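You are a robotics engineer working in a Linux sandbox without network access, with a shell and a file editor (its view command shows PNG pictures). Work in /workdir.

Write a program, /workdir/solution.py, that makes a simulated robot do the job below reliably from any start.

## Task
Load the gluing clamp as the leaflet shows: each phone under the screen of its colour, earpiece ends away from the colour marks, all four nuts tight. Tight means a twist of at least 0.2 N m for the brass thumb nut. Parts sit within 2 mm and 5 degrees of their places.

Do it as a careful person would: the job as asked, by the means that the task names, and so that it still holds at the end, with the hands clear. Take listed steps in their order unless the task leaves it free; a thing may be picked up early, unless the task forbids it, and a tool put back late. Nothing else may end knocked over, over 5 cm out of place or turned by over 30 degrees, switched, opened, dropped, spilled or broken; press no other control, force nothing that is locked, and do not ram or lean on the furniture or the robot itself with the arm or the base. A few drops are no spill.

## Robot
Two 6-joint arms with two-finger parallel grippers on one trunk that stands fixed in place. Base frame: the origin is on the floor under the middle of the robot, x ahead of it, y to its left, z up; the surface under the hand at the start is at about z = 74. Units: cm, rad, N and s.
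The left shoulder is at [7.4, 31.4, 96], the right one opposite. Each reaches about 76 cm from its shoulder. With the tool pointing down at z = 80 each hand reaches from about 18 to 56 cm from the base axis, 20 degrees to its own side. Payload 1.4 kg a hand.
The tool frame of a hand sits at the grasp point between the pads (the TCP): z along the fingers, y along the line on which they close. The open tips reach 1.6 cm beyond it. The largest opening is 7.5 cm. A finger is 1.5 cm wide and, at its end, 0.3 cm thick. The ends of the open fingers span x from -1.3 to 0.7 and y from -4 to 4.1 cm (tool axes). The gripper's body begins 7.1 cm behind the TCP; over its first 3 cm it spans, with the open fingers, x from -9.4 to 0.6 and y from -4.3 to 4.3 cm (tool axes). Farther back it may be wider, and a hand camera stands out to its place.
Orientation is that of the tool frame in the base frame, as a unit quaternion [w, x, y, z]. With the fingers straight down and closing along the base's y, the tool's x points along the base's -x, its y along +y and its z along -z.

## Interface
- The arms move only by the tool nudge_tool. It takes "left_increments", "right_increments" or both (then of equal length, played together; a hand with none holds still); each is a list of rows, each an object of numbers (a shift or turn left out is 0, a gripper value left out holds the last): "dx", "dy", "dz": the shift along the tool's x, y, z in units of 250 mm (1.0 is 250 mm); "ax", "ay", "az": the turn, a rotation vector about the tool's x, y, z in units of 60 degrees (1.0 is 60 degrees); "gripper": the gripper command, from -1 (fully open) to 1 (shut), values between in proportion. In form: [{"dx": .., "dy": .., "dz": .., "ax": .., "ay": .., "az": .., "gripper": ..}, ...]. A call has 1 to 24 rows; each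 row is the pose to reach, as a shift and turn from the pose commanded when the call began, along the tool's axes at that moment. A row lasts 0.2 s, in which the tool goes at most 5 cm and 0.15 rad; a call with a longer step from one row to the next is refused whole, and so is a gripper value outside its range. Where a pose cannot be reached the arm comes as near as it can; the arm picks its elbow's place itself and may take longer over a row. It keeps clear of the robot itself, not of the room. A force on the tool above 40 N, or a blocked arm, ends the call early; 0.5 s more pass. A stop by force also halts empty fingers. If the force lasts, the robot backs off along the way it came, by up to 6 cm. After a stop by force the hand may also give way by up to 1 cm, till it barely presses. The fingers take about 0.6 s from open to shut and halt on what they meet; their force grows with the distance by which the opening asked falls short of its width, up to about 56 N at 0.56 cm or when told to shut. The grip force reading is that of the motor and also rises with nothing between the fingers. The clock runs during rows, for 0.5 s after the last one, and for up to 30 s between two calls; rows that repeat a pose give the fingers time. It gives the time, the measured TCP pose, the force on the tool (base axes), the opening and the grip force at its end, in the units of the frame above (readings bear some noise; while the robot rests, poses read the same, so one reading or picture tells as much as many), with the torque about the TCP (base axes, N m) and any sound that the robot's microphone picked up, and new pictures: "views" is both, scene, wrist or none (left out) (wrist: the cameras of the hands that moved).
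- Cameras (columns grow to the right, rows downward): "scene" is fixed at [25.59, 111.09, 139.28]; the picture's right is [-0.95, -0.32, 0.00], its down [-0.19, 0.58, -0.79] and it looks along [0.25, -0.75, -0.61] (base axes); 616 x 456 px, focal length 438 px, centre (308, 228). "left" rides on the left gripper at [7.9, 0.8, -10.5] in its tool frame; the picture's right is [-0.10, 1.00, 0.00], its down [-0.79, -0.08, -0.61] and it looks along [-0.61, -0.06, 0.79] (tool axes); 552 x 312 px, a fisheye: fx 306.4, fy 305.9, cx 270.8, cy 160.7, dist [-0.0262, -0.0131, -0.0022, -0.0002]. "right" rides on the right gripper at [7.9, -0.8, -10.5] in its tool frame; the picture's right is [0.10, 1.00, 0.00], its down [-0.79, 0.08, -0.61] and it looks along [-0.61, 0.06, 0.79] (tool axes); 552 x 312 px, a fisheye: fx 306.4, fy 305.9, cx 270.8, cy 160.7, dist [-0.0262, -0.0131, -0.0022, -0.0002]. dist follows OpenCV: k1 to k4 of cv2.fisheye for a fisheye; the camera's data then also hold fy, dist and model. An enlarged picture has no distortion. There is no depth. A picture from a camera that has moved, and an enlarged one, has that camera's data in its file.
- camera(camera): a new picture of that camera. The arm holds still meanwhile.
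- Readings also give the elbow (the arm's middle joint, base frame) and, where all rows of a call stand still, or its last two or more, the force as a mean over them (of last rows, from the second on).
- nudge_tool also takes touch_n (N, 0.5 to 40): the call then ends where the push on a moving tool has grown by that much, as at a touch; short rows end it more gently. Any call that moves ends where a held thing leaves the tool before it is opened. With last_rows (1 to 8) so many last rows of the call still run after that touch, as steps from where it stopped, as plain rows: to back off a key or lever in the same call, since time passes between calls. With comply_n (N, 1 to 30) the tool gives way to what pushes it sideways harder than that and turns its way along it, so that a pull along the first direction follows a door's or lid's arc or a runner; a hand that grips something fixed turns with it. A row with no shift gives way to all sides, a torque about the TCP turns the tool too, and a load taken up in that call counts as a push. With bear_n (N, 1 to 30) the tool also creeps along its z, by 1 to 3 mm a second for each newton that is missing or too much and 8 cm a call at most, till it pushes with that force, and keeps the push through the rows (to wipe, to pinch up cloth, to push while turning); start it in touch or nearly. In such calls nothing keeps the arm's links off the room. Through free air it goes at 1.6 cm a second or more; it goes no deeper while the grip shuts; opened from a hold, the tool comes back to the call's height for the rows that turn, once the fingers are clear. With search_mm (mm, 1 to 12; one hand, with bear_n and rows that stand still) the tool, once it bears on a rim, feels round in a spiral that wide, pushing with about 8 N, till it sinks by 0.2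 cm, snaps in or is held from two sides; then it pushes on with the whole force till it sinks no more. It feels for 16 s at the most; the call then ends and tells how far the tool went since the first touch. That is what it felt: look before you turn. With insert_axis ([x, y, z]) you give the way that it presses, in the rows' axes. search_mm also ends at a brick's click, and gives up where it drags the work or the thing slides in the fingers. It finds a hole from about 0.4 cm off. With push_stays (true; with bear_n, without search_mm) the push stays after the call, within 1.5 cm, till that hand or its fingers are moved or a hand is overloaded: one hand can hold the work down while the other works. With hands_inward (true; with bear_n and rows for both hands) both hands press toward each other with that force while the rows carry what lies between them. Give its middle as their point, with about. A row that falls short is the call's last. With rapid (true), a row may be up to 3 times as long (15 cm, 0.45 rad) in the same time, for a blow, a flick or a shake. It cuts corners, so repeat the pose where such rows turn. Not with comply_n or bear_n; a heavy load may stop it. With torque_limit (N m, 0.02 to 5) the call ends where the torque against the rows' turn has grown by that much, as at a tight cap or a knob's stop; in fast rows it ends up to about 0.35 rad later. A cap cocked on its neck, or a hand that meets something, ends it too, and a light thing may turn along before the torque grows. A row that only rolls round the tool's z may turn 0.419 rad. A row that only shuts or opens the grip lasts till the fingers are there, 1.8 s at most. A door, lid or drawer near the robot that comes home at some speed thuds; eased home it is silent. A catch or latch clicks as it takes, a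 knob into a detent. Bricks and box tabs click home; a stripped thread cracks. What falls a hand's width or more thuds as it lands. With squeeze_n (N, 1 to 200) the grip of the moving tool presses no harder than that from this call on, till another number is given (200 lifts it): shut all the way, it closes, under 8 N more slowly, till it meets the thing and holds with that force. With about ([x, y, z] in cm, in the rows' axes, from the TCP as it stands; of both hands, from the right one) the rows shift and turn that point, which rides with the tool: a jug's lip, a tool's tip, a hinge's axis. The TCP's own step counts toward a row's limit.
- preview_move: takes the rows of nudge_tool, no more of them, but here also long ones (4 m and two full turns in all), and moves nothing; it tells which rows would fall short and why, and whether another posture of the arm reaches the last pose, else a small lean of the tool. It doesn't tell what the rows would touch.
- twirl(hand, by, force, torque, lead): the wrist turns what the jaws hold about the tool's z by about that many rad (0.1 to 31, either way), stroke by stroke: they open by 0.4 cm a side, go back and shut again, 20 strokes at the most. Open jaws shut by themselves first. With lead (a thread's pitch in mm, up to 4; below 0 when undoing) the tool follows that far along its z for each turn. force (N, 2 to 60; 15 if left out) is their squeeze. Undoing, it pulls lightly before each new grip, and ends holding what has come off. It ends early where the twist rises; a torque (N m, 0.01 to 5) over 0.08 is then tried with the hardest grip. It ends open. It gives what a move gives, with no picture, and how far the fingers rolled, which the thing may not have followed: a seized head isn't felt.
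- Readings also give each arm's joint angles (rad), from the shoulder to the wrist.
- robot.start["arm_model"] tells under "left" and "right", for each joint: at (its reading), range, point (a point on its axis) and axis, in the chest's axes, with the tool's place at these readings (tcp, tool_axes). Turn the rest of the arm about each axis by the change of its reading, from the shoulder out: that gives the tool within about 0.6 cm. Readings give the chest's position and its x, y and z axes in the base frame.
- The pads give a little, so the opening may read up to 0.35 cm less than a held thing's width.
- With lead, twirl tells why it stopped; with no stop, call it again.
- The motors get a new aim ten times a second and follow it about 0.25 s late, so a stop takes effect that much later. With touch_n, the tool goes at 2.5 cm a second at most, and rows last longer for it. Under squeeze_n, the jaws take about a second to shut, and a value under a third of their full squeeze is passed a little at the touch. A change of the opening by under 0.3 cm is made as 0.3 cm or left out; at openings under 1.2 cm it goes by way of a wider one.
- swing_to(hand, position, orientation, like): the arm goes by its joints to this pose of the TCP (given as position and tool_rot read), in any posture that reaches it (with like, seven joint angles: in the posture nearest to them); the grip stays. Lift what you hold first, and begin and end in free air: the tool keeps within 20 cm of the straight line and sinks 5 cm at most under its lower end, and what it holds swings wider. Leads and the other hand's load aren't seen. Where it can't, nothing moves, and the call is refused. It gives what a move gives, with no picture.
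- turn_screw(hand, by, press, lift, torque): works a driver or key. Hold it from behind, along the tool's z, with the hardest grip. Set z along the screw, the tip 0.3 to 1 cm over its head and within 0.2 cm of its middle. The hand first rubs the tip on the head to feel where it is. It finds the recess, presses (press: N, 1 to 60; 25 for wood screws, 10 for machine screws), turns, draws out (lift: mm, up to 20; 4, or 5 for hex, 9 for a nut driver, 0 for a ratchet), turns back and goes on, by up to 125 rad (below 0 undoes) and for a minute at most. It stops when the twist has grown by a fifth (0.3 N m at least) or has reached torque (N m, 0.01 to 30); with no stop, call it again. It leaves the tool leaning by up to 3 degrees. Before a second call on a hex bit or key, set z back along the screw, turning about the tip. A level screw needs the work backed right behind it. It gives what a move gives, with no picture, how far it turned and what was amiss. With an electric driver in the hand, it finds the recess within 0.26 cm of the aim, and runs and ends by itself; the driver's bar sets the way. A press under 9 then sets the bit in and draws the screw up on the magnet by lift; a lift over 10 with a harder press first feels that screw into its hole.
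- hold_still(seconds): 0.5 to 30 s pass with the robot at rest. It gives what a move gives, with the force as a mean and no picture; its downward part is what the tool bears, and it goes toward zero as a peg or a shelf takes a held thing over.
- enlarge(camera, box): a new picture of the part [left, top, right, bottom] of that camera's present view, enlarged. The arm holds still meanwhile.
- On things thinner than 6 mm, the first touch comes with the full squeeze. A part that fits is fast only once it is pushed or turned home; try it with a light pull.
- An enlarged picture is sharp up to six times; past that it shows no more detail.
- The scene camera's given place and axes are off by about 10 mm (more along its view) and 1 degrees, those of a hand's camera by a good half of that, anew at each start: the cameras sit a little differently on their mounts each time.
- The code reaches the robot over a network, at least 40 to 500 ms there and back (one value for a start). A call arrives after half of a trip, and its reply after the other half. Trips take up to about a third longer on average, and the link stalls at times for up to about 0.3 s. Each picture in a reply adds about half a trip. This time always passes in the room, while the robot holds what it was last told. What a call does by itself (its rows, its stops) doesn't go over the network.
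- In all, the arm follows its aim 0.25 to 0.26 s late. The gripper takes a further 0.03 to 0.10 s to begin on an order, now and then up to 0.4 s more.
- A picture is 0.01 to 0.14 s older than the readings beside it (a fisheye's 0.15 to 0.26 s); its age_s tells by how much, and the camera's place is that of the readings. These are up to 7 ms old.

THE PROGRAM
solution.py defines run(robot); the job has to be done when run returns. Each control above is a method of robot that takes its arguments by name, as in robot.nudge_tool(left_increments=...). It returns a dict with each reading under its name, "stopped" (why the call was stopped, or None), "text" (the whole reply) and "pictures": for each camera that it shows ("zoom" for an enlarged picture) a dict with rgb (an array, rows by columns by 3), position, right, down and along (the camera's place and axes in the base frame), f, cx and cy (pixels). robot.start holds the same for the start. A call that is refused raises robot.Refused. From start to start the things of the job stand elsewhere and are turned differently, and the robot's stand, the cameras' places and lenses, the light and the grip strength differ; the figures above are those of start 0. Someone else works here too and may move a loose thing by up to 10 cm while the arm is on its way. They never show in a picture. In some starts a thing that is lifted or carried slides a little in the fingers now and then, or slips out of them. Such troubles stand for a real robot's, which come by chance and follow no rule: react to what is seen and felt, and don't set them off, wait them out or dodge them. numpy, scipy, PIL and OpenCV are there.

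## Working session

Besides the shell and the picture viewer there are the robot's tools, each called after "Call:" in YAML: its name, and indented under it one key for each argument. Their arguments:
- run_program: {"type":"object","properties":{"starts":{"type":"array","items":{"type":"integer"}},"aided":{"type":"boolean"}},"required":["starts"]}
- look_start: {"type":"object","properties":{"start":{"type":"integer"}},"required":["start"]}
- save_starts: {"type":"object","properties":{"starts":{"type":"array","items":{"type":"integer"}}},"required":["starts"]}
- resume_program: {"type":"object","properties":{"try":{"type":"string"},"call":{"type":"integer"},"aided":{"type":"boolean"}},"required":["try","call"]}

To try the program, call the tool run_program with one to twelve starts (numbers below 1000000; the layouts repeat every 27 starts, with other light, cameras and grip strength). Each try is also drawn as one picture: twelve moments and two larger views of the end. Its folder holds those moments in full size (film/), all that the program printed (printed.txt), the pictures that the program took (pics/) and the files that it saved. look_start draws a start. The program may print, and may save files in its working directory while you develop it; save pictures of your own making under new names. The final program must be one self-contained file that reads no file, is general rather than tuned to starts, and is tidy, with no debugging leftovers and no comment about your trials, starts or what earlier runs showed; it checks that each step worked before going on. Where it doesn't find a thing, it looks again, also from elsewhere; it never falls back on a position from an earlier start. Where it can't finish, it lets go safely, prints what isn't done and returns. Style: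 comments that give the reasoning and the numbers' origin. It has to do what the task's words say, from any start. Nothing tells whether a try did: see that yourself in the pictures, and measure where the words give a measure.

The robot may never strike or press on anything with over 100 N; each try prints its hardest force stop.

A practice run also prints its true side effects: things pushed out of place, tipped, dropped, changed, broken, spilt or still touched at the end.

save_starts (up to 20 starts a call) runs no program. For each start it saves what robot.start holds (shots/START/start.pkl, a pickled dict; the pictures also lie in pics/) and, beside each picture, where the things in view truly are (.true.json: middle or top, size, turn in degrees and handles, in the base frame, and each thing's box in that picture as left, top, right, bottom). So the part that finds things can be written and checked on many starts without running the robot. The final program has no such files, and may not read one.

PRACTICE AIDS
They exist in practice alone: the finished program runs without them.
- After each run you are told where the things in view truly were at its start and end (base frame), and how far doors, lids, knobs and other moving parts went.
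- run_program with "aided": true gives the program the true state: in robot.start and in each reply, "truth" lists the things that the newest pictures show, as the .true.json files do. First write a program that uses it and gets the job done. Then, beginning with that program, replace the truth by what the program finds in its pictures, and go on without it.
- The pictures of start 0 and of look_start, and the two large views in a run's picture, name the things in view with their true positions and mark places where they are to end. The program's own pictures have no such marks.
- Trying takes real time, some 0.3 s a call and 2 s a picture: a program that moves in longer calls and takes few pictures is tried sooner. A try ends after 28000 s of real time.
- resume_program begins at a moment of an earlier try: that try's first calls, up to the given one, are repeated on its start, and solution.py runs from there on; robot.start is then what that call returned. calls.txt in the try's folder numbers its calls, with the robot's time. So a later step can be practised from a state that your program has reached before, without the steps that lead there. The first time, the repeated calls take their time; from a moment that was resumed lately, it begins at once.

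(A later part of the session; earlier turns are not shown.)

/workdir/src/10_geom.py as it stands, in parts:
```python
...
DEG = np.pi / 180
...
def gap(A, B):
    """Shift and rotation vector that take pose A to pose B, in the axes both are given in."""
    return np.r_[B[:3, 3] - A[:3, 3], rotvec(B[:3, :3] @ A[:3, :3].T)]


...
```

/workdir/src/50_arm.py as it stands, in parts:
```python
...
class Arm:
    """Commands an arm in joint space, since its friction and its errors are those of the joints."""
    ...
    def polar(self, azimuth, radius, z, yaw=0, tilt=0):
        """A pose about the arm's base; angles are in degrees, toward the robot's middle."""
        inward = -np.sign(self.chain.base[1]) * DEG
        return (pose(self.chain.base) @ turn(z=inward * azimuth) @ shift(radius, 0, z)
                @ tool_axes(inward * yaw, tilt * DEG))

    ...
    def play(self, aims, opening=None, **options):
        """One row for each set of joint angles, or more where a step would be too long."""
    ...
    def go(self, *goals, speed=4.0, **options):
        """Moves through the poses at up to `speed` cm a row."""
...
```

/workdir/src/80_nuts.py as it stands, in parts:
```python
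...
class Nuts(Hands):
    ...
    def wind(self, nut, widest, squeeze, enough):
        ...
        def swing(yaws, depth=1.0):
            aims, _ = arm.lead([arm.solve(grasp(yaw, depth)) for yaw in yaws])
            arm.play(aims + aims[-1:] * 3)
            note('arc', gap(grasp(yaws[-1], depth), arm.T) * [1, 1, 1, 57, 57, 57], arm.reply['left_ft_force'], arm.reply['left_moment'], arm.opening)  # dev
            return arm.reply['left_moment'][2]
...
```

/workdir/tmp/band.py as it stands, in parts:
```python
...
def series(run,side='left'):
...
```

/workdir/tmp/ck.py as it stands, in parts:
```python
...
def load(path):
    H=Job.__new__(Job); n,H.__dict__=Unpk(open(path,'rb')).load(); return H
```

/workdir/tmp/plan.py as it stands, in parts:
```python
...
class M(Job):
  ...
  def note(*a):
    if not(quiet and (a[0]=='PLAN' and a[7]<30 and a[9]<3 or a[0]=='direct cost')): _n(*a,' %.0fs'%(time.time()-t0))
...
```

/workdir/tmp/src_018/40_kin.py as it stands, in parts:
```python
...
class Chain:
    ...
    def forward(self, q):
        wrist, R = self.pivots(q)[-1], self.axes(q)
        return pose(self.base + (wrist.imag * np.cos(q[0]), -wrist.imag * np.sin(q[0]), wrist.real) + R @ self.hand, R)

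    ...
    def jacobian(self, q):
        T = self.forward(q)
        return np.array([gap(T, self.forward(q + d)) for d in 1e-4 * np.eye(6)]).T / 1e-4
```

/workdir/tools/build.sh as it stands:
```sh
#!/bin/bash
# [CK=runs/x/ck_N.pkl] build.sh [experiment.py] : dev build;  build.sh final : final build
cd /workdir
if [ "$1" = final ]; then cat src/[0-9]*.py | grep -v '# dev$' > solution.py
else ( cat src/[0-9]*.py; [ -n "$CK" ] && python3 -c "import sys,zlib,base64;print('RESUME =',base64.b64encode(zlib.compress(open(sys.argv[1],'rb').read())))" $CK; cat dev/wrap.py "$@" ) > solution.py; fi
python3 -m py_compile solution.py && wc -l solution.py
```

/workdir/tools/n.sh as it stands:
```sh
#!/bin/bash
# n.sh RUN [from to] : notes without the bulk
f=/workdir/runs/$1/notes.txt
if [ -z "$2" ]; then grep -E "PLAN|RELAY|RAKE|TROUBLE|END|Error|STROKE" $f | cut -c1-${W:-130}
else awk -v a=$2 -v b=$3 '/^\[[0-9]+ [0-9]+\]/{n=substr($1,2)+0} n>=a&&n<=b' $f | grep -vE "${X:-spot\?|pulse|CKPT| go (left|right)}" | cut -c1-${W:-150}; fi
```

```bash
cd /workdir; cat tmp/band.py; cat dev/common.py; python3 - <<'E'
import pickle
L=pickle.load(open('runs/019_start6/log.pkl','rb'))
print(L[760][0], L[760][1]); print(L[760][2])
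print(L[0][2]['arm_model']['left'])
E
```

```text
exec(open('/workdir/dev/common.py').read())
np.set_printoptions(precision=2,floatmode='fixed')
def series(run,side='left'):
    L=pickle.load(open(f'runs/{run}/log.pkl','rb')); ch=Chain(L[0][2],side); C=None; out=[]; q=ch.angles(L[0][2][side+'_joint angles']); aim=None
    for i,(n,k,r,p) in enumerate(L):
        if side+'_joint angles' not in r: continue
        q1=ch.angles(r[side+'_joint angles'])
        if n=='swing_to' and k['hand']==side: C=q2T(k['position'],k['orientation']); aim=ch.inverse(C)
        if n=='nudge_tool' and side+'_increments' in k and C is not None:
            rows=[C@pose(np.array([w['dx'],w['dy'],w['dz']])*25,rot(np.array([w['ax'],w['ay'],w['az']])*60*DEG)) for w in k[side+'_increments']]
            A=np.array([ch.inverse(T) for T in rows]); C=rows[-1]
            out.append(dict(i=i,q0=q,q=q1,A=A,a0=aim,op=r[side+'_opening'],gf=r[side+'_grip_force'],ch=ch,t=r['time_s'])); aim=A[-1]
            if r['stopped']: C=None
        q=q1
    return out
def edges(run,side='left'):
    E=[]
    for c in series(run,side):
        A=c['A']
        if len(A)<6: continue
        ch=c['ch']; z=ch.forward(c['q'])[2,3]; piv=ch.pivots(c['q']).imag; tip=norm((ch.forward(c['q'])[:3,3]-ch.base)[:2])
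        for j in range(6):
            tail=np.r_[c['a0'][j],A[:,j]][-7:]; s=np.sign(tail[-1]-tail[0])
            if abs(tail[-1]-tail[0])>2.5*DEG and (s*np.diff(tail)>-1e-4).all() and z>77.5:
                E.append((c['i'],j,s,(A[-1,j]-c['q'][j])/DEG,c['op'] if c['gf']>4 and c['op']>1 else 0,tip-piv[min(max(j-1,0),3)]))
    return np.array(E)
if __name__=='__main__':
  for run in sys.argv[1:]:
    E=edges(run); print(run)
    for j in range(6):
        s=' J%d'%(j+1)
        for name,m in (('free',E[:,4]==0),('pad',(E[:,4]>4.3)&(E[:,4]<5.15)),('5.2+',E[:,4]>5.15),('bar',(E[:,4]>1)&(E[:,4]<2.3))):
            s+=' |'+name
            for sg in (-1,1):
                x=E[m&(E[:,1]==j)&(E[:,2]==sg),3]
                s+=' %5.2f±%.2f(%d)'%(np.median(x),x.std(),len(x)) if len(x) else '      -      '
        print(s)
import pickle,time,json,glob,sys
for f in sorted(glob.glob('/workdir/src/[1-9]*.py')): exec(compile(open(f).read(),f,'exec'))
np.set_printoptions(suppress=True,precision=3,linewidth=200)
def q2T(p,q): return pose(p,Rotation.from_quat([*q[1:],q[0]]).as_matrix())
def camT(d): return pose(d['position'],Rotation.from_matrix(np.array([d['right'],d['down'],d['along']],float).T).as_matrix())
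def overlay(pic,items,scale=2,others=()):
    im=cv2.resize(pic.rgb,None,fx=scale,fy=scale,interpolation=cv2.INTER_CUBIC)
    for shape,T,*lab in items:
        e=pic.edges(shape,T,.004,others)
        if e is None: continue
        P,al,rays,g,w=e; uv=pic.pixel(apply(T,P)); q=pic.pixel(pic.T[:3,3]+rays*10)
        for a,b,ww in zip(uv,q,w):
            cv2.circle(im,tuple(int(v) for v in (a*scale-.5)*16),12,(0,255,0) if ww>0 and norm(a-b)<1.2 else (255,0,255),-1,cv2.LINE_AA,4)
        if lab: cv2.putText(im,lab[0],tuple(int(v) for v in pic.pixel(T[:3,3])*scale-[25,0]),0,.45,(255,255,0),1,cv2.LINE_AA)
    return im
def sheet(ims,cols,out='/workdir/tmp/a.png'):
    rows=[]
    for r in range(0,len(ims),cols):
        R=ims[r:r+cols]; h=max(i.shape[0] for i in R); rows.append(np.hstack([np.pad(i,((0,h-i.shape[0]),(0,0),(0,0))) for i in R]))
    w=max(r.shape[1] for r in rows); cv2.imwrite(out,np.vstack([np.pad(r,((0,0),(0,w-r.shape[1]),(0,0))) for r in rows])[...,::-1])
enlarge {'camera': 'left', 'box': [115, 0, 427, 312]}
{'stopped': None, '1.40 times; it has an f, cx and cy of its own': '', 'real': 1.337399959564209}
{'at': [0.32219, 0.28763, 0.0, 1.56102, 1.28491, 1.58162, 0.31416], 'range': [[-2.58309, 3.01942], [-1.53589, 2.05949], [0.0, 0.0], [0.03491, 3.05433], [-1.53589, 1.53589], [0.03491, 3.10669], [-2.05949, 2.05949]], 'point': [[6.0, 30.0, -4.09], [7.9, 29.36, 0.0], [7.9, 29.36, 0.0], [15.0, 26.99, 25.32], [38.91, 19.01, 24.37], [42.71, 17.74, 17.0], [39.01, 19.02, 13.44]], 'axis': [[0.0, 0.0, -1.0], [0.3167, 0.9485, 0.0], [0.0, 0.0, 0.0], [0.3167, 0.9485, 0.0], [0.3167, 0.9485, 0.0], [0.9485, -0.3167, 0.0081], [-0.0111, -0.0077, 0.9999]], 'slides': [False, False, False, False, False, False, False], 'tcp': [34.75, 19.16, 0.29], 'tool_axes': [[-0.9999, 0.0081, -0.0111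], [0.008, 0.9999, 0.0078], [0.0111, 0.0077, -0.9999]]}
```

```bash
cd /workdir; cp -r src tmp/src_019; cat > dev/x7.py <<'E'
def experiment(robot):
    arm = Arm(robot, 'left'); rng = np.random.default_rng(1); out = []
    sense = np.array([1, -1, -1, 1, 1, 1])
    pats = {'lin5': (2.0, [1, 1, 1, .8, .6, .4, .2, 0, 0, 0]), 'step': (2.0, [1, 1, 1, 0, 0, 0]),
            'lin10': (2.0, [1, 1, 1, .9, .8, .7, .6, .5, .4, .3, .2, .1, 0, 0, 0]),
            'big': (3.5, [.6, 1, 1, 1, .85, .68, .5, .35, .2, .08, 0, 0, 0]), 'small': (1.2, [1, 1, 1, .67, .33, 0, 0, 0])}
    for k, T in enumerate([arm.polar(15, 42, 86, 0, 0), arm.polar(20, 57, 86, -15, 23), arm.polar(10, 46, 86, 80, 25)]):
        arm.go(T); a0 = arm.aim.copy()
        for name, (size, pat) in pats.items():
            D = sense * (2 * arm.LAG * (1, 1.15, 1, 1, 1, 1) + size * DEG * np.array([.7, 1, 1, 1.3, 1.3, 1.3])); R = []
            for i in range(7):
                a = a0 + rng.normal(0, 0.3, 6) * DEG
                arm.play(a + np.outer(pat, D)); R.append((arm.q - a) / DEG)
            R = np.array(R); J = arm.chain.jacobian(a0)
            note(k, name, 'mean', R.mean(0), 'sd', R[1:].std(0), 'first', R[0] - R[1:].mean(0), 'cm', (R[1:] * DEG @ J.T).std(0)[:3])
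E
tools/build.sh dev/x7.py
```

```text
1968 solution.py
```

Call:
run_program:
  starts: [1,6,12]

```text
start 1: the program ran to its end; ended at 111 s after 37 calls; force stops 0; side effects: none; picture: runs/020_start1/film.png
truly, at the start (base frame, cm): gluing clamp bed middle [46.7, 15.0, 77.6], turned -90.0 degrees; open white phone middle [32.1, 45.0, 74.8], turned -90.0 degrees; white replacement screen middle [32.1, -6.0, 75.4], turned -90.0 degrees; orange foam pad middle [48.3, 60.5, 74.8], turned 34.0 degrees; black platen middle [48.3, -6.0, 74.8], turned -90.0 degrees; open gold phone middle [32.1, 36.0, 74.8], turned -90.0 degrees; gold replacement screen middle [32.1, -24.0, 75.4], turned -90.0 degrees; orange foam pad middle [53.1, 49.2, 74.8], turned -81.0 degrees; black platen middle [46.1, -17.8, 74.8], turned 104.0 degrees; open blue phone middle [31.4, 57.3, 74.8], turned 46.0 degrees; blue replacement screen middle [32.1, -15.0, 75.4], turned -90.0 degrees; orange foam pad middle [47.9, 39.7, 74.8], turned -67.0 degrees; black platen middle [49.2, -30.6, 74.8], turned -120.0 degrees; red clamp bar middle [34.5, 15.0, 74.9], turned -90.0 degrees; red clamp bar middle [29.9, 15.0, 74.9], turned -90.0 degrees; brass thumb nut middle [22.2, 21.6, 74.7], turned -7.0 degrees
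truly, at the end (base frame, cm): gluing clamp bed middle [46.7, 15.0, 77.6], turned -90.0 degrees; open white phone middle [32.1, 45.0, 74.8], turned -90.0 degrees; white replacement screen middle [32.1, -6.0, 75.4], turned -90.0 degrees; orange foam pad middle [48.3, 60.5, 74.8], turned 34.0 degrees; black platen middle [48.3, -6.0, 74.8], turned -90.0 degrees; open gold phone middle [32.1, 36.0, 74.8], turned -90.0 degrees; gold replacement screen middle [32.1, -24.0, 75.4], turned -90.0 degrees; orange foam pad middle [53.1, 49.2, 74.8], turned -81.0 degrees; black platen middle [46.1, -17.8, 74.8], turned 104.0 degrees; open blue phone middle [31.4, 57.3, 74.8], turned 46.0 degrees; blue replacement screen middle [32.1, -15.0, 75.4], turned -90.0 degrees; orange foam pad middle [47.9, 39.7, 74.8], turned -67.0 degrees; black platen middle [49.2, -30.6, 74.8], turned -120.0 degrees; red clamp bar middle [34.5, 15.0, 74.9], turned -90.0 degrees; red clamp bar middle [29.9, 15.0, 74.9], turned -90.0 degrees; brass thumb nut middle [22.2, 21.6, 74.7], turned -7.0 degrees
CRASH Trouble('the left arm does not reach [59.60 10.50 86.00]')

start 6: the program ran to its end; ended at 104 s after 37 calls; force stops 0; side effects: none; picture: runs/020_start6/film.png
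truly, at the start (base frame, cm): gluing clamp bed middle [56.7, 15.0, 77.6], turned -90.0 degrees; open white phone middle [42.1, 45.0, 74.8], turned -90.0 degrees; white replacement screen middle [42.1, -6.0, 75.4], turned -90.0 degrees; orange foam pad middle [57.5, 58.8, 74.8], turned -164.0 degrees; black platen middle [58.3, -6.0, 74.8], turned -90.0 degrees; open gold phone middle [42.1, 36.0, 74.8], turned -90.0 degrees; gold replacement screen middle [42.1, -24.0, 75.4], turned -90.0 degrees; orange foam pad middle [58.3, 45.0, 74.8], turned -90.0 degrees; black platen middle [64.8, -14.4, 74.8], turned 98.0 degrees; open blue phone middle [44.0, 59.7, 74.8], turned 108.0 degrees; blue replacement screen middle [42.1, -15.0, 75.4], turned -90.0 degrees; orange foam pad middle [58.3, 36.0, 74.8], turned -90.0 degrees; black platen middle [62.3, -29.4, 74.8], turned -4.0 degrees; red clamp bar middle [44.5, 15.0, 74.9], turned -90.0 degrees; red clamp bar middle [39.9, 15.0, 74.9], turned -90.0 degrees; brass thumb nut middle [32.1, 38.5, 74.9], turned 172.0 degrees
truly, at the end (base frame, cm): gluing clamp bed middle [56.7, 15.0, 77.6], turned -90.0 degrees; open white phone middle [42.1, 45.0, 74.8], turned -90.0 degrees; white replacement screen middle [42.1, -6.0, 75.4], turned -90.0 degrees; orange foam pad middle [57.5, 58.8, 74.8], turned -164.0 degrees; black platen middle [58.3, -6.0, 74.8], turned -90.0 degrees; open gold phone middle [42.1, 36.0, 74.8], turned -90.0 degrees; gold replacement screen middle [42.1, -24.0, 75.4], turned -90.0 degrees; orange foam pad middle [58.3, 45.0, 74.8], turned -90.0 degrees; black platen middle [64.8, -14.4, 74.8], turned 98.0 degrees; open blue phone middle [44.0, 59.7, 74.8], turned 108.0 degrees; blue replacement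 screen middle [42.1, -15.0, 75.4], turned -90.0 degrees; orange foam pad middle [58.3, 36.0, 74.8], turned -90.0 degrees; black platen middle [62.3, -29.4, 74.8], turned -4.0 degrees; red clamp bar middle [44.5, 15.0, 74.9], turned -90.0 degrees; red clamp bar middle [39.9, 15.0, 74.9], turned -90.0 degrees; brass thumb nut middle [32.1, 38.5, 74.9], turned 172.0 degrees
CRASH Trouble('the left arm does not reach [59.60 10.50 86.00]')

start 12: the program ran to its end; ended at 109 s after 37 calls; force stops 0; side effects: none; picture: runs/020_start12/film.png
truly, at the start (base frame, cm): gluing clamp bed middle [61.7, 15.0, 77.6], turned -90.0 degrees; open white phone middle [47.1, 45.0, 74.8], turned -90.0 degrees; white replacement screen middle [47.1, -6.0, 75.4], turned -90.0 degrees; orange foam pad middle [65.8, 59.9, 74.8], turned -131.0 degrees; black platen middle [63.3, -6.0, 74.8], turned -90.0 degrees; open gold phone middle [47.1, 36.0, 74.8], turned -90.0 degrees; gold replacement screen middle [47.1, -24.0, 75.4], turned -90.0 degrees; orange foam pad middle [63.3, 45.0, 74.8], turned -90.0 degrees; black platen middle [66.1, -14.4, 74.8], turned 94.0 degrees; open blue phone middle [47.1, 58.2, 74.8], turned 4.0 degrees; blue replacement screen middle [47.1, -15.0, 75.4], turned -90.0 degrees; orange foam pad middle [63.3, 36.0, 74.8], turned -90.0 degrees; black platen middle [54.4, -31.9, 74.7], turned -75.0 degrees; red clamp bar middle [49.5, 15.0, 74.9], turned -90.0 degrees; red clamp bar middle [44.9, 15.0, 74.9], turned -90.0 degrees; brass thumb nut middle [38.2, 28.2, 75.1], turned -99.0 degrees
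truly, at the end (base frame, cm): gluing clamp bed middle [61.7, 15.0, 77.6], turned -90.0 degrees; open white phone middle [47.1, 45.0, 74.8], turned -90.0 degrees; white replacement screen middle [47.1, -6.0, 75.4], turned -90.0 degrees; orange foam pad middle [65.8, 59.9, 74.8], turned -131.0 degrees; black platen middle [63.3, -6.0, 74.8], turned -90.0 degrees; open gold phone middle [47.1, 36.0, 74.8], turned -90.0 degrees; gold replacement screen middle [47.1, -24.0, 75.4], turned -90.0 degrees; orange foam pad middle [63.3, 45.0, 74.8], turned -90.0 degrees; black platen middle [66.1, -14.4, 74.8], turned 94.0 degrees; open blue phone middle [47.1, 58.2, 74.8], turned 4.0 degrees; blue replacement screen middle [47.1, -15.0, 75.4], turned -90.0 degrees; orange foam pad middle [63.3, 36.0, 74.8], turned -90.0 degrees; black platen middle [54.4, -31.9, 74.7], turned -75.0 degrees; red clamp bar middle [49.5, 15.0, 74.9], turned -90.0 degrees; red clamp bar middle [44.9, 15.0, 74.9], turned -90.0 degrees; brass thumb nut middle [38.2, 28.2, 75.1], turned -99.0 degrees
CRASH Trouble('the left arm does not reach [59.60 10.50 86.00]')
```

```bash
cd /workdir; for s in 1 6 12; do grep -E " mean " runs/020_start$s/notes.txt | cut -c1-200; done
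```

```text
[9 24] 0 lin5 mean [ 0.35 -1.38 -0.49  0.63  0.74  0.85] sd [0.05 0.19 0.32 0.22 0.10 0.15] first [-0.10 -0.19  0.09 -0.07 -0.16 -0.38] cm [0.05 0.04 0.05]
[16 41] 0 step mean [ 0.23 -1.17 -0.03  0.47  0.91  0.87] sd [0.06 0.39 0.69 0.32 0.09 0.10] first [-0.19 -0.25  0.22 -0.06  0.01 -0.22] cm [0.15 0.06 0.08]
[23 69] 0 lin10 mean [ 0.38 -1.34 -0.75  0.82  0.82  0.76] sd [0.06 0.14 0.33 0.16 0.08 0.08] first [-0.09 -0.07 -0.04 -0.08 -0.10  0.04] cm [0.09 0.04 0.10]
[30 93] 0 big mean [ 0.35 -1.47 -0.58  0.71  0.82  0.78] sd [0.08 0.10 0.15 0.19 0.08 0.18] first [-0.05 -0.16  0.47 -0.34  0.08 -0.03] cm [0.08 0.06 0.07]
[37 111] 0 small mean [ 0.30 -1.17 -0.59  0.72  0.84  0.83] sd [0.07 0.25 0.37 0.20 0.09 0.15] first [-0.09 -0.37  0.52 -0.30 -0.02 -0.11] cm [0.08 0.02 0.07]
[9 23] 0 lin5 mean [ 0.42 -1.48 -0.28  0.44  0.67  0.90] sd [0.08 0.25 0.43 0.26 0.10 0.08] first [-0.03  0.17 -0.22  0.10 -0.15 -0.04] cm [0.07 0.03 0.02]
[16 38] 0 step mean [ 0.26 -1.05 -0.35  0.59  0.71  0.73] sd [0.10 0.15 0.38 0.33 0.08 0.09] first [-0.12 -0.64  1.11 -0.76 -0.12  0.07] cm [0.05 0.06 0.15]
[23 64] 0 lin10 mean [ 0.39 -1.39 -0.64  0.68  0.66  0.68] sd [0.08 0.15 0.18 0.14 0.08 0.08] first [ 0.03 -0.01  0.31 -0.07 -0.11  0.01] cm [0.06 0.04 0.05]
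[30 87] 0 big mean [ 0.45 -1.56 -0.36  0.42  0.65  0.80] sd [0.09 0.18 0.21 0.16 0.13 0.13] first [ 0.07 -0.13  0.31 -0.35  0.19  0.17] cm [0.03 0.07 0.07]
[37 104] 0 small mean [ 0.42 -1.32 -0.49  0.65  0.62  0.76] sd [0.06 0.19 0.26 0.13 0.05 0.11] first [ 0.04  0.24 -0.65  0.50  0.11 -0.02] cm [0.11 0.04 0.08]
[9 25] 0 lin5 mean [ 0.48 -1.17 -0.97  0.68  0.66  0.89] sd [0.05 0.26 0.50 0.25 0.18 0.15] first [ 0.15  0.17 -0.52  0.38 -0.04  0.31] cm [0.10 0.08 0.04]
[16 41] 0 step mean [ 0.31 -0.68 -1.28  1.03  0.63  0.77] sd [0.15 0.48 0.78 0.48 0.06 0.21] first [-0.38 -0.07 -0.18  0.02 -0.29 -0.53] cm [0.15 0.11 0.13]
[23 68] 0 lin10 mean [ 0.47 -1.45 -0.76  0.58  0.70  0.76] sd [0.11 0.11 0.31 0.23 0.15 0.10] first [0.06 0.06 0.03 0.01 0.09 0.21] cm [0.07 0.07 0.06]
[30 92] 0 big mean [ 0.46 -1.33 -0.74  0.58  0.72  0.82] sd [0.10 0.32 0.37 0.29 0.09 0.14] first [ 0.27  0.39 -0.05 -0.10  0.02  0.26] cm [0.05 0.09 0.08]
[37 109] 0 small mean [ 0.48 -1.34 -0.75  0.63  0.72  0.84] sd [0.21 0.28 0.68 0.43 0.14 0.26] first [-0.09  0.28 -0.47  0.25 -0.23 -0.12] cm [0.13 0.14 0.14]
```

```bash
cd /workdir; cat > tmp/h1.py <<'E'
exec(open('tmp/band.py').read().split("if __name__")[0])
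for run in ('020_start1',):
    S=series(run)
    a0=S[0]['A'][-1]
    print(a0/DEG)
    for c in S[1:23]:
        print(c['i'],(c['A'][-1]-a0)/DEG,(c['q']-c['A'][-1])/DEG, gap(c['ch'].forward(c['A'][-1]),c['ch'].forward(c['q']))*[1,1,1,57,57,57])
E
python3 tmp/h1.py
```

```text
[14.65 48.99 63.87 68.34 89.40 -0.80]
3 [ 0.10  0.25  0.10 -0.39  0.27  0.13] [ 0.26 -1.51 -0.37  0.57  0.63  0.55] [ 0.19 -0.10  1.23  0.27 -1.41  0.29]
4 [-0.16  0.17  0.11  0.09  0.01  0.16] [ 0.29 -1.38 -0.38  0.67  0.60  0.81] [ 0.12 -0.14  1.15  0.32 -1.20  0.50]
5 [-0.22 -0.05 -0.14  0.18  0.01 -0.09] [ 0.35 -1.15 -0.70  0.81  0.89  0.77] [ 0.18 -0.11  1.12  0.60 -1.23  0.41]
6 [-0.23 -0.08  0.00 -0.08  0.39  0.30] [ 0.31 -1.70  0.13  0.15  0.74  0.90] [ 0.15 -0.12  1.15  0.36 -1.56  0.58]
7 [-0.81 -0.57 -0.05 -0.13  0.06  0.07] [ 0.49 -1.21 -0.79  0.77  0.83  1.25] [ 0.20 -0.27  1.19  0.50 -1.39  0.76]
8 [ 0.64 -0.33 -0.11  0.61  0.19  0.20] [ 0.41 -1.33 -0.67  0.66  0.82  0.89] [ 0.22 -0.20  1.22  0.44 -1.51  0.46]
9 [-0.15 -0.49  0.05  0.03 -0.37 -0.20] [ 0.40 -1.40 -0.61  0.84  0.69  0.89] [ 0.13 -0.20  1.26  0.38 -1.29  0.48]
10 [-0.02 -0.28 -0.03  0.03  0.01 -0.15] [ 0.10 -1.38  0.16  0.44  0.89  0.67] [ 0.01  0.14  0.94  0.66 -0.97  0.56]
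11 [ 0.18  0.27  0.10 -0.25  0.22 -0.15] [ 0.30 -1.53  0.32  0.60  0.91  1.07] [-0.14 -0.00  1.00  0.73 -0.82  0.75]
12 [ 0.26 -0.32  0.27 -0.01 -0.37 -0.09] [ 0.38 -1.34  0.43  0.19  0.99  1.01] [-0.07 -0.06  0.79  0.78 -0.94  0.61]
13 [ 0.02  0.08 -0.29 -0.33  0.06 -0.14] [ 0.23 -0.48 -1.30  0.97  0.84  0.94] [ 0.29 -0.08  0.88  0.61 -0.98  0.70]
14 [ 0.07  0.23 -0.49  0.08  0.37 -0.09] [ 0.18 -0.74 -0.75  0.68  0.82  0.89] [ 0.21 -0.02  0.84  0.59 -1.00  0.70]
15 [-0.24  0.23  0.08  0.27 -0.10 -0.44] [ 0.20 -1.43  0.57  0.09  0.89  0.73] [-0.04  0.07  0.80  0.68 -0.97  0.50]
16 [-0.03 -0.13  0.23  0.06 -0.49 -0.36] [ 0.28 -1.24  0.30  0.30  1.10  0.87] [-0.04  0.06  0.78  0.91 -0.90  0.57]
17 [ 0.27  0.20 -0.19 -0.00  0.13  0.14] [ 0.27 -1.41 -0.77  0.76  0.76  0.77] [ 0.28 -0.11  1.32  0.38 -1.56  0.50]
18 [ 0.26  0.08 -0.03 -0.08  0.32 -0.68] [ 0.50 -1.34 -0.82  0.83  0.87  0.67] [ 0.22 -0.23  1.29  0.50 -1.50  0.16]
19 [-0.04  0.01 -0.43  0.10 -0.20  0.26] [ 0.29 -1.50 -0.36  0.66  0.69  0.94] [ 0.13 -0.12  1.23  0.37 -1.33  0.65]
20 [-0.04  0.20  0.37  0.11 -0.26 -0.45] [ 0.28 -1.40 -1.04  1.04  0.87  0.74] [ 0.30 -0.09  1.43  0.50 -1.57  0.43]
21 [ 0.53 -0.03 -0.21  0.04 -0.06  0.26] [ 0.41 -1.17 -1.15  1.00  0.96  0.72] [ 0.30 -0.16  1.31  0.57 -1.52  0.30]
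22 [ 0.01  0.00 -0.21  0.14 -0.31  0.20] [ 0.47 -1.09 -0.86  0.73  0.81  0.77] [ 0.24 -0.24  1.13  0.47 -1.38  0.30]
23 [ 0.46 -0.46 -0.74  0.19  0.76 -0.30] [ 0.42 -1.43 -0.22  0.69  0.76  0.70] [ 0.01 -0.15  1.14  0.47 -1.13  0.28]
24 [-0.38  0.18 -0.25 -0.15 -0.10  0.16] [ 0.34 -1.55 -0.19  0.39  0.89  0.75] [ 0.18 -0.10  1.19  0.53 -1.52  0.41]
```

```bash
cd /workdir; cat > tmp/h1.py <<'E'
exec(open('tmp/band.py').read().split("if __name__")[0])
for run in ('020_start1','020_start12'):
    S=series(run); L=pickle.load(open(f'runs/{run}/log.pkl','rb'))
    X=[]
    for c in S[1:]:
        r=L[c['i']][2]; J=c['ch'].jacobian(c['q'])*np.repeat([.01,1],3)[:,None]
        tau=J.T@np.r_[r['left_ft_force'],r['left_moment']]
        X.append(np.r_[(c['q']-c['A'][-1])/DEG, tau/np.array([80,80,80,10,10,10])/DEG])
        if run=='020_start1' and c['i']<19: print(c['i'],X[-1][:6],X[-1][6:])
    X=np.array(X)
    print('sd',X.std(0)); print('corr',[round(np.corrcoef(X[:,j],X[:,6+j])[0,1],2) for j in range(6)]); print('sd diff',(X[:,:6]-X[:,6:]).std(0),(X[:,:6]-X[:,6:]).mean(0))
print([k for k in L[5][2]])
E
python3 tmp/h1.py
```

```text
3 [ 0.26 -1.51 -0.37  0.57  0.63  0.55] [ 0.14 -0.50 -0.39 -0.67 -0.24  0.49]
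4 [ 0.29 -1.38 -0.38  0.67  0.60  0.81] [-0.03 -0.58 -0.45 -0.67  0.07  0.30]
5 [ 0.35 -1.15 -0.70  0.81  0.89  0.77] [ 0.10 -0.35  0.07  2.73  0.10  0.21]
6 [ 0.31 -1.70  0.13  0.15  0.74  0.90] [ 0.32 -0.32 -0.05  1.34 -0.82  0.45]
7 [ 0.49 -1.21 -0.79  0.77  0.83  1.25] [ 0.12 -0.45 -0.32 -0.33 -0.12  0.28]
8 [ 0.41 -1.33 -0.67  0.66  0.82  0.89] [-0.09 -0.45 -0.34 -0.45  0.23  0.37]
9 [ 0.40 -1.40 -0.61  0.84  0.69  0.89] [ 0.14 -0.13 -0.08  0.25 -0.41  0.37]
10 [ 0.10 -1.38  0.16  0.44  0.89  0.67] [ 0.12 -0.08 -0.23 -1.42 -0.02  0.35]
11 [ 0.30 -1.53  0.32  0.60  0.91  1.07] [-0.01 -0.00  0.18  1.82  0.21  0.25]
12 [ 0.38 -1.34  0.43  0.19  0.99  1.01] [ 0.02 -0.39 -0.46 -1.92  0.11  0.34]
13 [ 0.23 -0.48 -1.30  0.97  0.84  0.94] [-0.04 -0.19 -0.13 -0.00  0.25  0.09]
14 [ 0.18 -0.74 -0.75  0.68  0.82  0.89] [ 0.16  0.09  0.12  0.73 -0.48  0.38]
15 [ 0.20 -1.43  0.57  0.09  0.89  0.73] [ 0.12 -0.40 -0.18  0.83 -0.42  0.36]
16 [ 0.28 -1.24  0.30  0.30  1.10  0.87] [ 0.13 -0.18 -0.00  1.20 -0.44  0.11]
17 [ 0.27 -1.41 -0.77  0.76  0.76  0.77] [ 0.05 -0.42 -0.22  0.54  0.31  0.29]
18 [ 0.50 -1.34 -0.82  0.83  0.87  0.67] [ 0.06 -0.28 -0.21 -0.34 -0.05  0.29]
sd [0.09 0.26 0.47 0.25 0.10 0.16 0.16 0.20 0.21 1.14 0.53 0.19]
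corr [np.float64(-0.12), np.float64(0.13), np.float64(0.07), np.float64(0.12), np.float64(0.15), np.float64(-0.23)]
sd diff [0.19 0.31 0.50 1.14 0.53 0.27] [ 0.28 -1.01 -0.36  0.11  0.85  0.53]
sd [0.16 0.41 0.57 0.37 0.14 0.21 0.12 0.14 0.21 1.31 0.38 0.18]
corr [np.float64(-0.02), np.float64(-0.09), np.float64(0.02), np.float64(-0.03), np.float64(0.25), np.float64(0.18)]
sd diff [0.20 0.44 0.60 1.37 0.37 0.25] [ 0.37 -0.95 -0.80  0.07  0.83  0.50]
['stopped', 'time_s', 'left_position', 'left_tool_rot', 'left_ft_force', 'left_mean force', 'left_moment', 'left_opening', 'left_grip_force', 'left_joint angles', 'left_elbow', 'right_position', 'right_tool_rot', 'right_ft_force', 'right_mean force', 'right_moment', 'right_opening', 'right_grip_force', 'right_joint angles', 'right_elbow', "left joints allow a turn about the tool's z of", 'chest position', 'chest axes', 'real']
```

```bash
cd /workdir; W=170 X='spot\?|pulse|CKPT' tools/n.sh 019_start9 307 346; python3 tools/ov.py 019_start9 4 0.7 307:332
```

```text
[307 514] go left [ 0.01  0.63  1.64  0.55  1.58 -0.01] miss [ 0.10  0.16 -0.10  0.03 -0.05 -0.01] [-0.00 -0.09 -0.08]
[307 514] direct cost inf
[307 514] RAKE left pad [62.55 69.68 75.12] 127.89 by [ 2.49 -3.21 -0.01  0.80  0.52 63.20] from [ 7.10  1.70 -0.60] 10 47.00
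[308 519] go left [-0.66  1.18  0.56  0.97  1.61 -0.03] miss [ 0.08 -0.02 -2.68  0.20 -0.10 -0.14] [0.77 0.43 1.53]
[309 519]   spot pad 0.63 0.72 1.00 74 [-0.65 -0.23 -0.21 -0.02  0.02 -0.01]
[310 522] go left [-0.76  1.26  0.73  0.45  1.61 -0.03] miss [ 0.04 -0.20  0.61  0.25 -0.01  0.37] [-0.16 -0.25 -0.24]
[311 522]   spot pad 0.79 0.69 1.00 137 [ 0.96  0.26 -0.14  0.03 -0.03  0.02]
[313 530] go left [-0.75  1.31  0.76  0.33  1.63 -0.01] miss [-0.06 -0.07 -0.35  0.58 -0.04  0.16] [-0.05  0.03  0.17]
[315 533] lower 1.44 3.11 [-0.36 -0.33 -1.28 -0.01  0.02 -0.00] [-0.7, 0.4, 1.3]
[315 533] pressing [-0.7, 0.4, 1.3] [-0.20 -0.04  0.31 -0.01  0.00  0.00]
[316 538] dragged [-3.5, -3.4, 2.0] [-0.03  0.32  0.04  0.01 -0.00  0.01]
[317 540] go left [-0.61  1.04  1.24  0.13  1.63 -0.01] miss [-0.04  0.29 -0.20 -0.03  0.10  0.04] [-0.02  0.07 -0.18]
[317 540] predicted [ 2.52 -3.19  0.00  0.00  0.00 63.20]
[318 543] go left [-0.60  1.14  0.65  0.93  1.61 -0.03] miss [ 0.13  0.24 -2.86  0.16  0.35  0.02] [0.83 0.48 1.38]
[319 543]   spot pad 0.96 0.71 1.00 113 [-2.10  2.54  0.06 -0.01  0.00 -1.07]
[319 543] direct cost inf
[319 543] RAKE left pad [63.28 69.07 74.82] 130.63 by [ 2.64 -3.09  0.01  0.36  0.45 63.20] from [ 7.10  1.70 -0.60] 10 47.00
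[320 546] go left [-0.65  1.15  0.62  0.94  1.61 -0.03] miss [-0.05 -0.31  0.25 -0.14  0.29  0.16] [-0.05  0.11  0.18]
[321 546]   spot pad 0.92 0.70 1.00 108 [-0.22  0.27  0.02 -0.00 -0.00  0.00]
[322 549] go left [-0.74  1.24  0.79  0.38  1.62 -0.02] miss [ 0.09 -0.48  0.63 -0.70  0.26  0.24] [0.11 0.03 0.28]
[323 549]   spot pad 0.92 0.69 1.00 159 [-0.02  0.13 -0.01  0.01 -0.01  0.01]
[325 557] go left [-0.74  1.28  0.82  0.30  1.62 -0.02] miss [ 0.09 -0.27 -0.31  0.19 -0.12  0.05] [0.22 0.00 0.46]
[328 561] lower 1.83 3.52 [-0.43 -0.36 -1.77 -0.02  0.02  0.00] [-0.4, -0.6, 1.5]
[328 561] pressing [-0.4, -0.6, 1.5] [ 0.10 -0.11  0.21  0.00  0.00  0.00]
[329 566] dragged [-5.1, -3.8, 1.7] [ 0.12 -0.06 -0.04  0.00  0.00 -0.00]
[330 569] go left [-0.60  1.04  1.23  0.13  1.62 -0.02] miss [-0.07  0.21 -0.32 -0.19  0.18  0.09] [0.08 0.19 0.03]
[330 569] predicted [ 2.67 -3.06  0.00  0.00  0.00 63.20]
[331 572] go left [-0.60  1.17  0.60  0.96  1.61 -0.03] miss [-0.01 -0.42 -1.25 -0.35  0.17 -0.06] [0.55 0.41 1.18]
[332 572]   spot pad 0.58 0.84 1.00 68 [-3.20  1.82 -0.13 -0.01  0.01 -1.05]
[332 572] direct cost inf
[332 572] RAKE left pad [62.52 68.23 74.70] 134.41 by [ 2.84 -2.90 -0.01  0.75  0.54 63.20] from [ 7.10  1.70 -0.60] 10 43.00
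[333 574] go left [-0.65  1.14  0.64  0.93  1.61 -0.03] miss [-0.21 -0.93  2.62 -1.33  0.15 -0.02] [-0.40  0.04 -0.39]
[334 574]   spot pad 0.71 0.69 1.00 84 [ 0.94  1.01  0.31  0.01 -0.01  0.00]
[334 574] direct cost inf
[334 574] RAKE left pad [63.46 69.25 75.01] 134.58 by [ 2.85 -2.90 -0.00  0.02 -0.01 63.20] from [ 7.10  1.70 -0.60] 10 43.00
[335 577] go left [-0.65  1.18  0.56  0.97  1.61 -0.03] miss [ 0.02 -0.72  0.82 -0.55  0.04  0.01] [0.05 0.03 0.33]
[336 577]   spot pad 0.73 0.70 1.00 86 [-0.01 -0.09 -0.09 -0.00  0.01  0.01]
[337 580] go left [-0.73  1.34  0.54  0.59  1.62 -0.02] miss [-0.08  0.39 -1.34  0.11  0.12  0.06] [0.20 0.32 0.42]
[338 580]   spot pad 0.97 0.70 1.00 167 [-0.06  0.18 -0.14  0.01 -0.00  0.01]
[340 587] go left [-0.74  1.36  0.60  0.50  1.63 -0.01] miss [-0.01  1.33 -0.67  0.42 -0.17 -0.06] [-0.23 -0.23 -1.13]
[342 590] lower 0.14 2.62 [-0.10 -0.14 -0.46 -0.00  0.00  0.00] [-0.8, -1.2, 2.1]
[342 590] pressing [-0.8, -1.2, 2.1] [-0.11 -0.20 -0.17 -0.01  0.01 -0.00]
[343 596] dragged [-5.0, -3.9, 2.0] [-0.50  0.40 -0.03  0.02  0.01  0.02]
[344 598] go left [-0.59  1.11  1.04  0.32  1.63 -0.01] miss [ 0.23  0.25  0.32  0.06  0.10 -0.07] [-0.11 -0.32 -0.48]
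[344 598] predicted [ 2.88 -2.87  0.00  0.00  0.00 63.20]
[345 601] go left [-0.60  1.17  0.60  0.96  1.61 -0.03] miss [ 0.30  1.01 -3.73  0.81  0.25  0.15] [0.84 0.23 1.01]
[346 601]   spot pad 0.75 0.78 1.00 88 [-3.04  2.21 -0.39 -0.02  0.01 -1.05]
[346 601] direct cost inf
[346 601] RAKE left pad [63.23 68.68 74.39] 138.63 by [ 3.05 -2.69 -0.03  1.16  0.73 63.19] from [ 7.10  1.70 -0.60] 10 43.00
```

View /workdir/tmp/a.png

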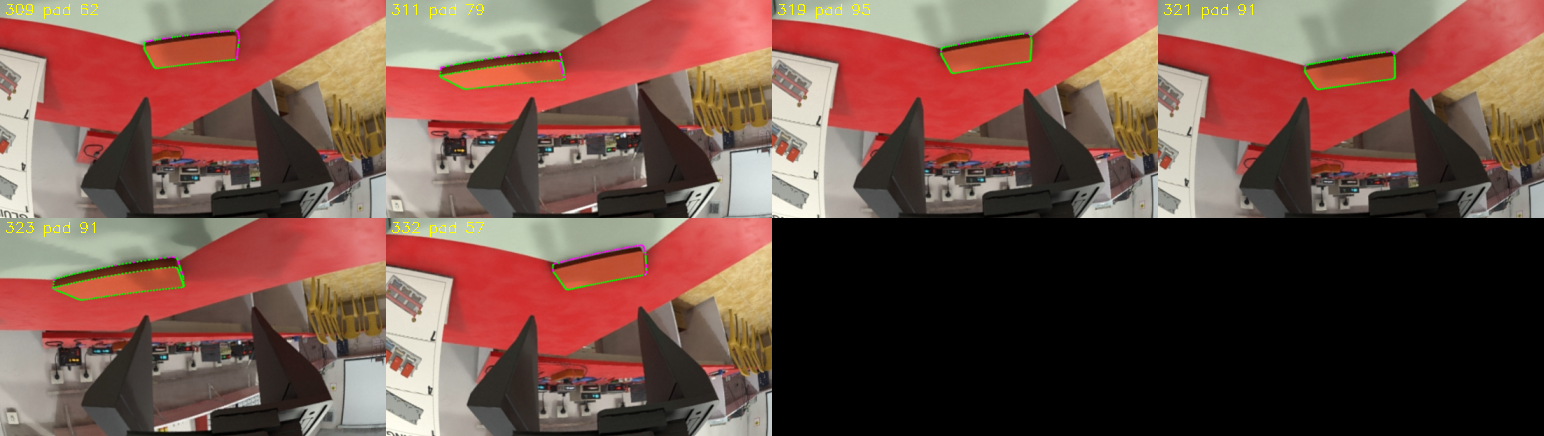

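```bash
cd /workdir; W=150 X='pulse|CKPT' tools/n.sh 019_start12 440 462;  W=150 X='spot\?|pulse|CKPT' tools/n.sh 019_start12 463 480; python3 tools/ov.py 019_start12 4 0.7 441:476
```

```text
[442 630]   spot? blue screen 0.91 0.97 0.99 294 [ 0.01  0.00 -0.00  0.01 -0.02 -0.00]
[442 630]   spot? blue screen 0.91 0.97 0.99 295 [ 0.01  0.00 -0.00  0.01 -0.02 -0.00]
[442 630]   spot? blue screen 0.91 0.97 0.99 295 [ 0.01  0.00 -0.00  0.01 -0.02 -0.00]
[442 630]   spot blue screen 0.91 0.97 0.99 295 [ 0.01  0.00 -0.00  0.01 -0.02 -0.00]
[442 630] set down [-0.19  0.02 -0.04  0.51 -0.29  0.18]
[443 632] go right [-0.51  1.10  0.82  1.24  1.55 -0.49] miss [-0.04  0.61  0.05  0.08 -0.04  0.03] [-0.20 -0.10 -0.48]
[443 632] direct cost 2.12
[443 632] PLAN blue screen [46.43 -5.83 75.34] to [ 0.00 -8.40  0.92] hold [-0.18  0.00  1.28] 34.00 roll 0.27
[444 638] go right [0.70 0.14 1.80 1.19 1.57 0.01] miss [-0.09  0.31  0.32  0.09 -0.22  0.30] [-0.18  0.09 -0.23]
[446 645] go left [0.84 0.89 1.28 0.51 2.02 0.73] miss [-0.23  0.97 -0.56  0.65 -1.28  0.45] [-0.25  0.00 -0.72]
[447 645]   spot? blue screen 0.94 0.95 1.00 235 [-0.16 -0.10  0.15 -0.01  0.01  0.01]
[447 645]   spot? blue screen 0.94 0.95 1.00 235 [-0.16 -0.10  0.15 -0.01  0.01  0.01]
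[447 645]   spot? blue screen 0.94 0.95 1.00 235 [-0.16 -0.10  0.15 -0.01  0.01  0.01]
[447 645]   spot? blue screen 0.64 0.36 1.00 78 [12.59  0.05  0.06 -0.01  0.00 -0.01]
[447 645]   spot? blue screen 0.24 0.43 0.96 56 [-0.03 -2.57  0.07 -0.02 -0.00 -0.05]
[447 645]   spot blue screen 0.94 0.95 1.00 235 [-0.16 -0.10  0.15 -0.01  0.01  0.01]
[448 647] go left [0.82 0.96 1.23 0.48 2.00 0.72] miss [-0.31  0.29 -0.05  0.13 -0.30  0.52] [ 0.06  0.20 -0.27]
[449 647]   spot? blue screen 0.62 0.91 1.00 225 [ 0.21 -0.03 -0.02  0.00 -0.00  0.01]
[449 647]   spot? blue screen 0.66 0.89 1.00 249 [-0.26  0.15  0.25  0.00  0.02  0.01]
[449 647]   spot? blue screen 0.40 0.49 1.00 150 [-0.14  0.40  0.38 -0.01 -0.03 -0.00]
[449 647]   spot blue screen 0.66 0.89 1.00 249 [-0.26  0.15  0.25  0.00  0.02  0.01]
[455 656] lower 0.58 2.01 [-0.37  0.15 -1.14  0.01  0.02 -0.00] [-1.8, 2.5, 0.7]
[456 656]   spot? blue screen 0.28 0.24 0.98 100 [-0.13 -0.00  0.06  0.02 -0.00 -0.00]
[456 656]   spot? blue screen 0.22 0.21 0.98 79 [-0.04 -0.06  0.01  0.01 -0.01  0.03]
[456 656]   spot? blue screen 0.17 0.42 0.83 44 [ 1.24  1.15  0.11  0.01 -0.02  0.28]
[456 656] TROUBLE the blue screen does not lie between the fingers as planned
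[458 660] go left [0.81 0.87 1.08 0.75 1.95 0.73] miss [-0.21  1.04 -0.30 -0.14 -0.42 -0.09] [ 0.05  0.06 -0.78]
[459 664] go left [ 0.28  0.99  0.80  1.01  1.58 -0.01] miss [-0.34  1.65 -1.40  0.10 -0.57  0.02] [ 0.28  0.07 -0.78]
[460 664]   bed 0.86 512 [ 0.15  0.39  0.01  0.00 -0.00  0.01] [0.01 0.01 0.02]
[460 664] INSPECT white screen 0.88 0.87 0.99 189 [-0.02  0.04  0.00  0.00 -0.01 -0.08]
[460 664] INSPECT gold phone 0.95 0.97 1.00 304 [-0.04 -0.02 -0.00  0.00  0.05 -0.11]
[460 664] INSPECT blue phone 1.00 0.96 0.93 198 [-0.06 -0.06 -0.00  0.01  0.05 -0.14]
[460 664] direct cost 2.04
[460 664] PLAN blue screen [46.01 -5.79 75.73] to [ 0.00 -8.40  0.92] hold [-0.18  0.00  1.28] 34.00 roll 0.19
[461 669] go left [0.84 0.88 1.27 0.56 2.00 0.76] miss [-0.12  0.48  0.07  0.07 -1.10  0.73] [-0.27 -0.06 -0.53]
[462 669]   spot? blue screen 0.85 0.96 1.00 213 [ 0.37 -0.02 -0.28 -0.00 -0.01 -0.01]
[462 669]   spot? blue screen 0.67 0.91 1.00 167 [-0.36 -0.14  0.15 -0.00  0.01 -0.01]
[462 669]   spot? blue screen 0.68 0.90 1.00 170 [-0.42 -0.15  0.19 -0.00  0.01 -0.01]
[462 669]   spot? blue screen 0.61 0.26 1.00 74 [12.89 -0.04 -0.27 -0.00 -0.01 -0.03]
[462 669]   spot? blue screen 0.30 0.42 0.99 75 [ 0.13 -2.40 -0.13  0.00 -0.01 -0.00]
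[462 669]   spot blue screen 0.85 0.96 1.00 213 [ 0.37 -0.02 -0.28 -0.00 -0.01 -0.01]
[463 671] go left [0.81 0.97 1.22 0.49 1.99 0.72] miss [-0.18 -0.01  0.65 -0.56 -0.31  0.30] [-0.04  0.14 -0.28]
[464 671]   spot blue screen 0.64 0.89 1.00 241 [-0.36  0.20  0.29  0.00  0.01  0.01]
[466 675] lower 0.53 1.73 [-0.24  0.06 -0.70  0.00  0.01 -0.00] [-0.1, 0.7, 1.5]
[467 675]   spot blue screen 0.60 0.90 0.99 223 [-0.00 -0.07 -0.07 -0.00  0.00  0.00]
[469 676]   spot blue screen 0.61 0.87 0.99 229 [-0.04  0.01  0.01  0.00  0.00  0.00]
[469 676] before grip 146.00 [-0.15 -0.13 -0.14 -0.02  0.02 -0.01]
[471 679] gripped 5.77 13.20 [-0.17 -0.14 -0.22 -0.02  0.02 -0.01]
[472 681] go left [0.81 0.94 1.21 0.55 1.96 0.74] miss [-0.08  0.85 -0.17 -0.44 -0.56 -0.01] [-0.04 -0.08 -0.66]
[473 681]   held 0.93 0.92 317 [ 0.44  0.02 -0.17 -0.01 -0.02 -0.01] [0.01 0.01 0.01]
[473 681] carry at 78.64
[475 688] go left [0.44 1.17 0.76 0.67 1.80 0.38] miss [-0.04  0.38  0.62 -0.42 -0.71  0.33] [-0.27 -0.08 -0.69]
[476 688]   held 0.90 0.86 306 [ 0.01 -0.00  0.01 -0.00 -0.00 -0.00] [0.01 0.01 0.01]
[476 688]   bed 0.73 168 [-0.23 -0.33  0.01 -0.00 -0.00 -0.00] [0.02 0.01 0.02]
[476 688] miss [-0.04  0.23  1.59 -0.49  0.82  0.04]
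[477 691] go left [0.45 1.17 0.79 0.64 1.80 0.38] miss [-0.09  0.91 -0.74  0.74 -0.79 -0.03] [-0.25 -0.02 -0.61]
[478 691]   held 0.88 0.87 300 [-0.02  0.00 -0.00  0.00  0.00  0.00] [0.01 0.01 0.01]
[478 691]   bed 0.76 190 [ 0.01  0.00  0.01  0.00 -0.00 -0.00] [0.02 0.01 0.01]
[478 691] miss [-0.30 -0.03  0.58 -0.33  1.27 -0.29]
```

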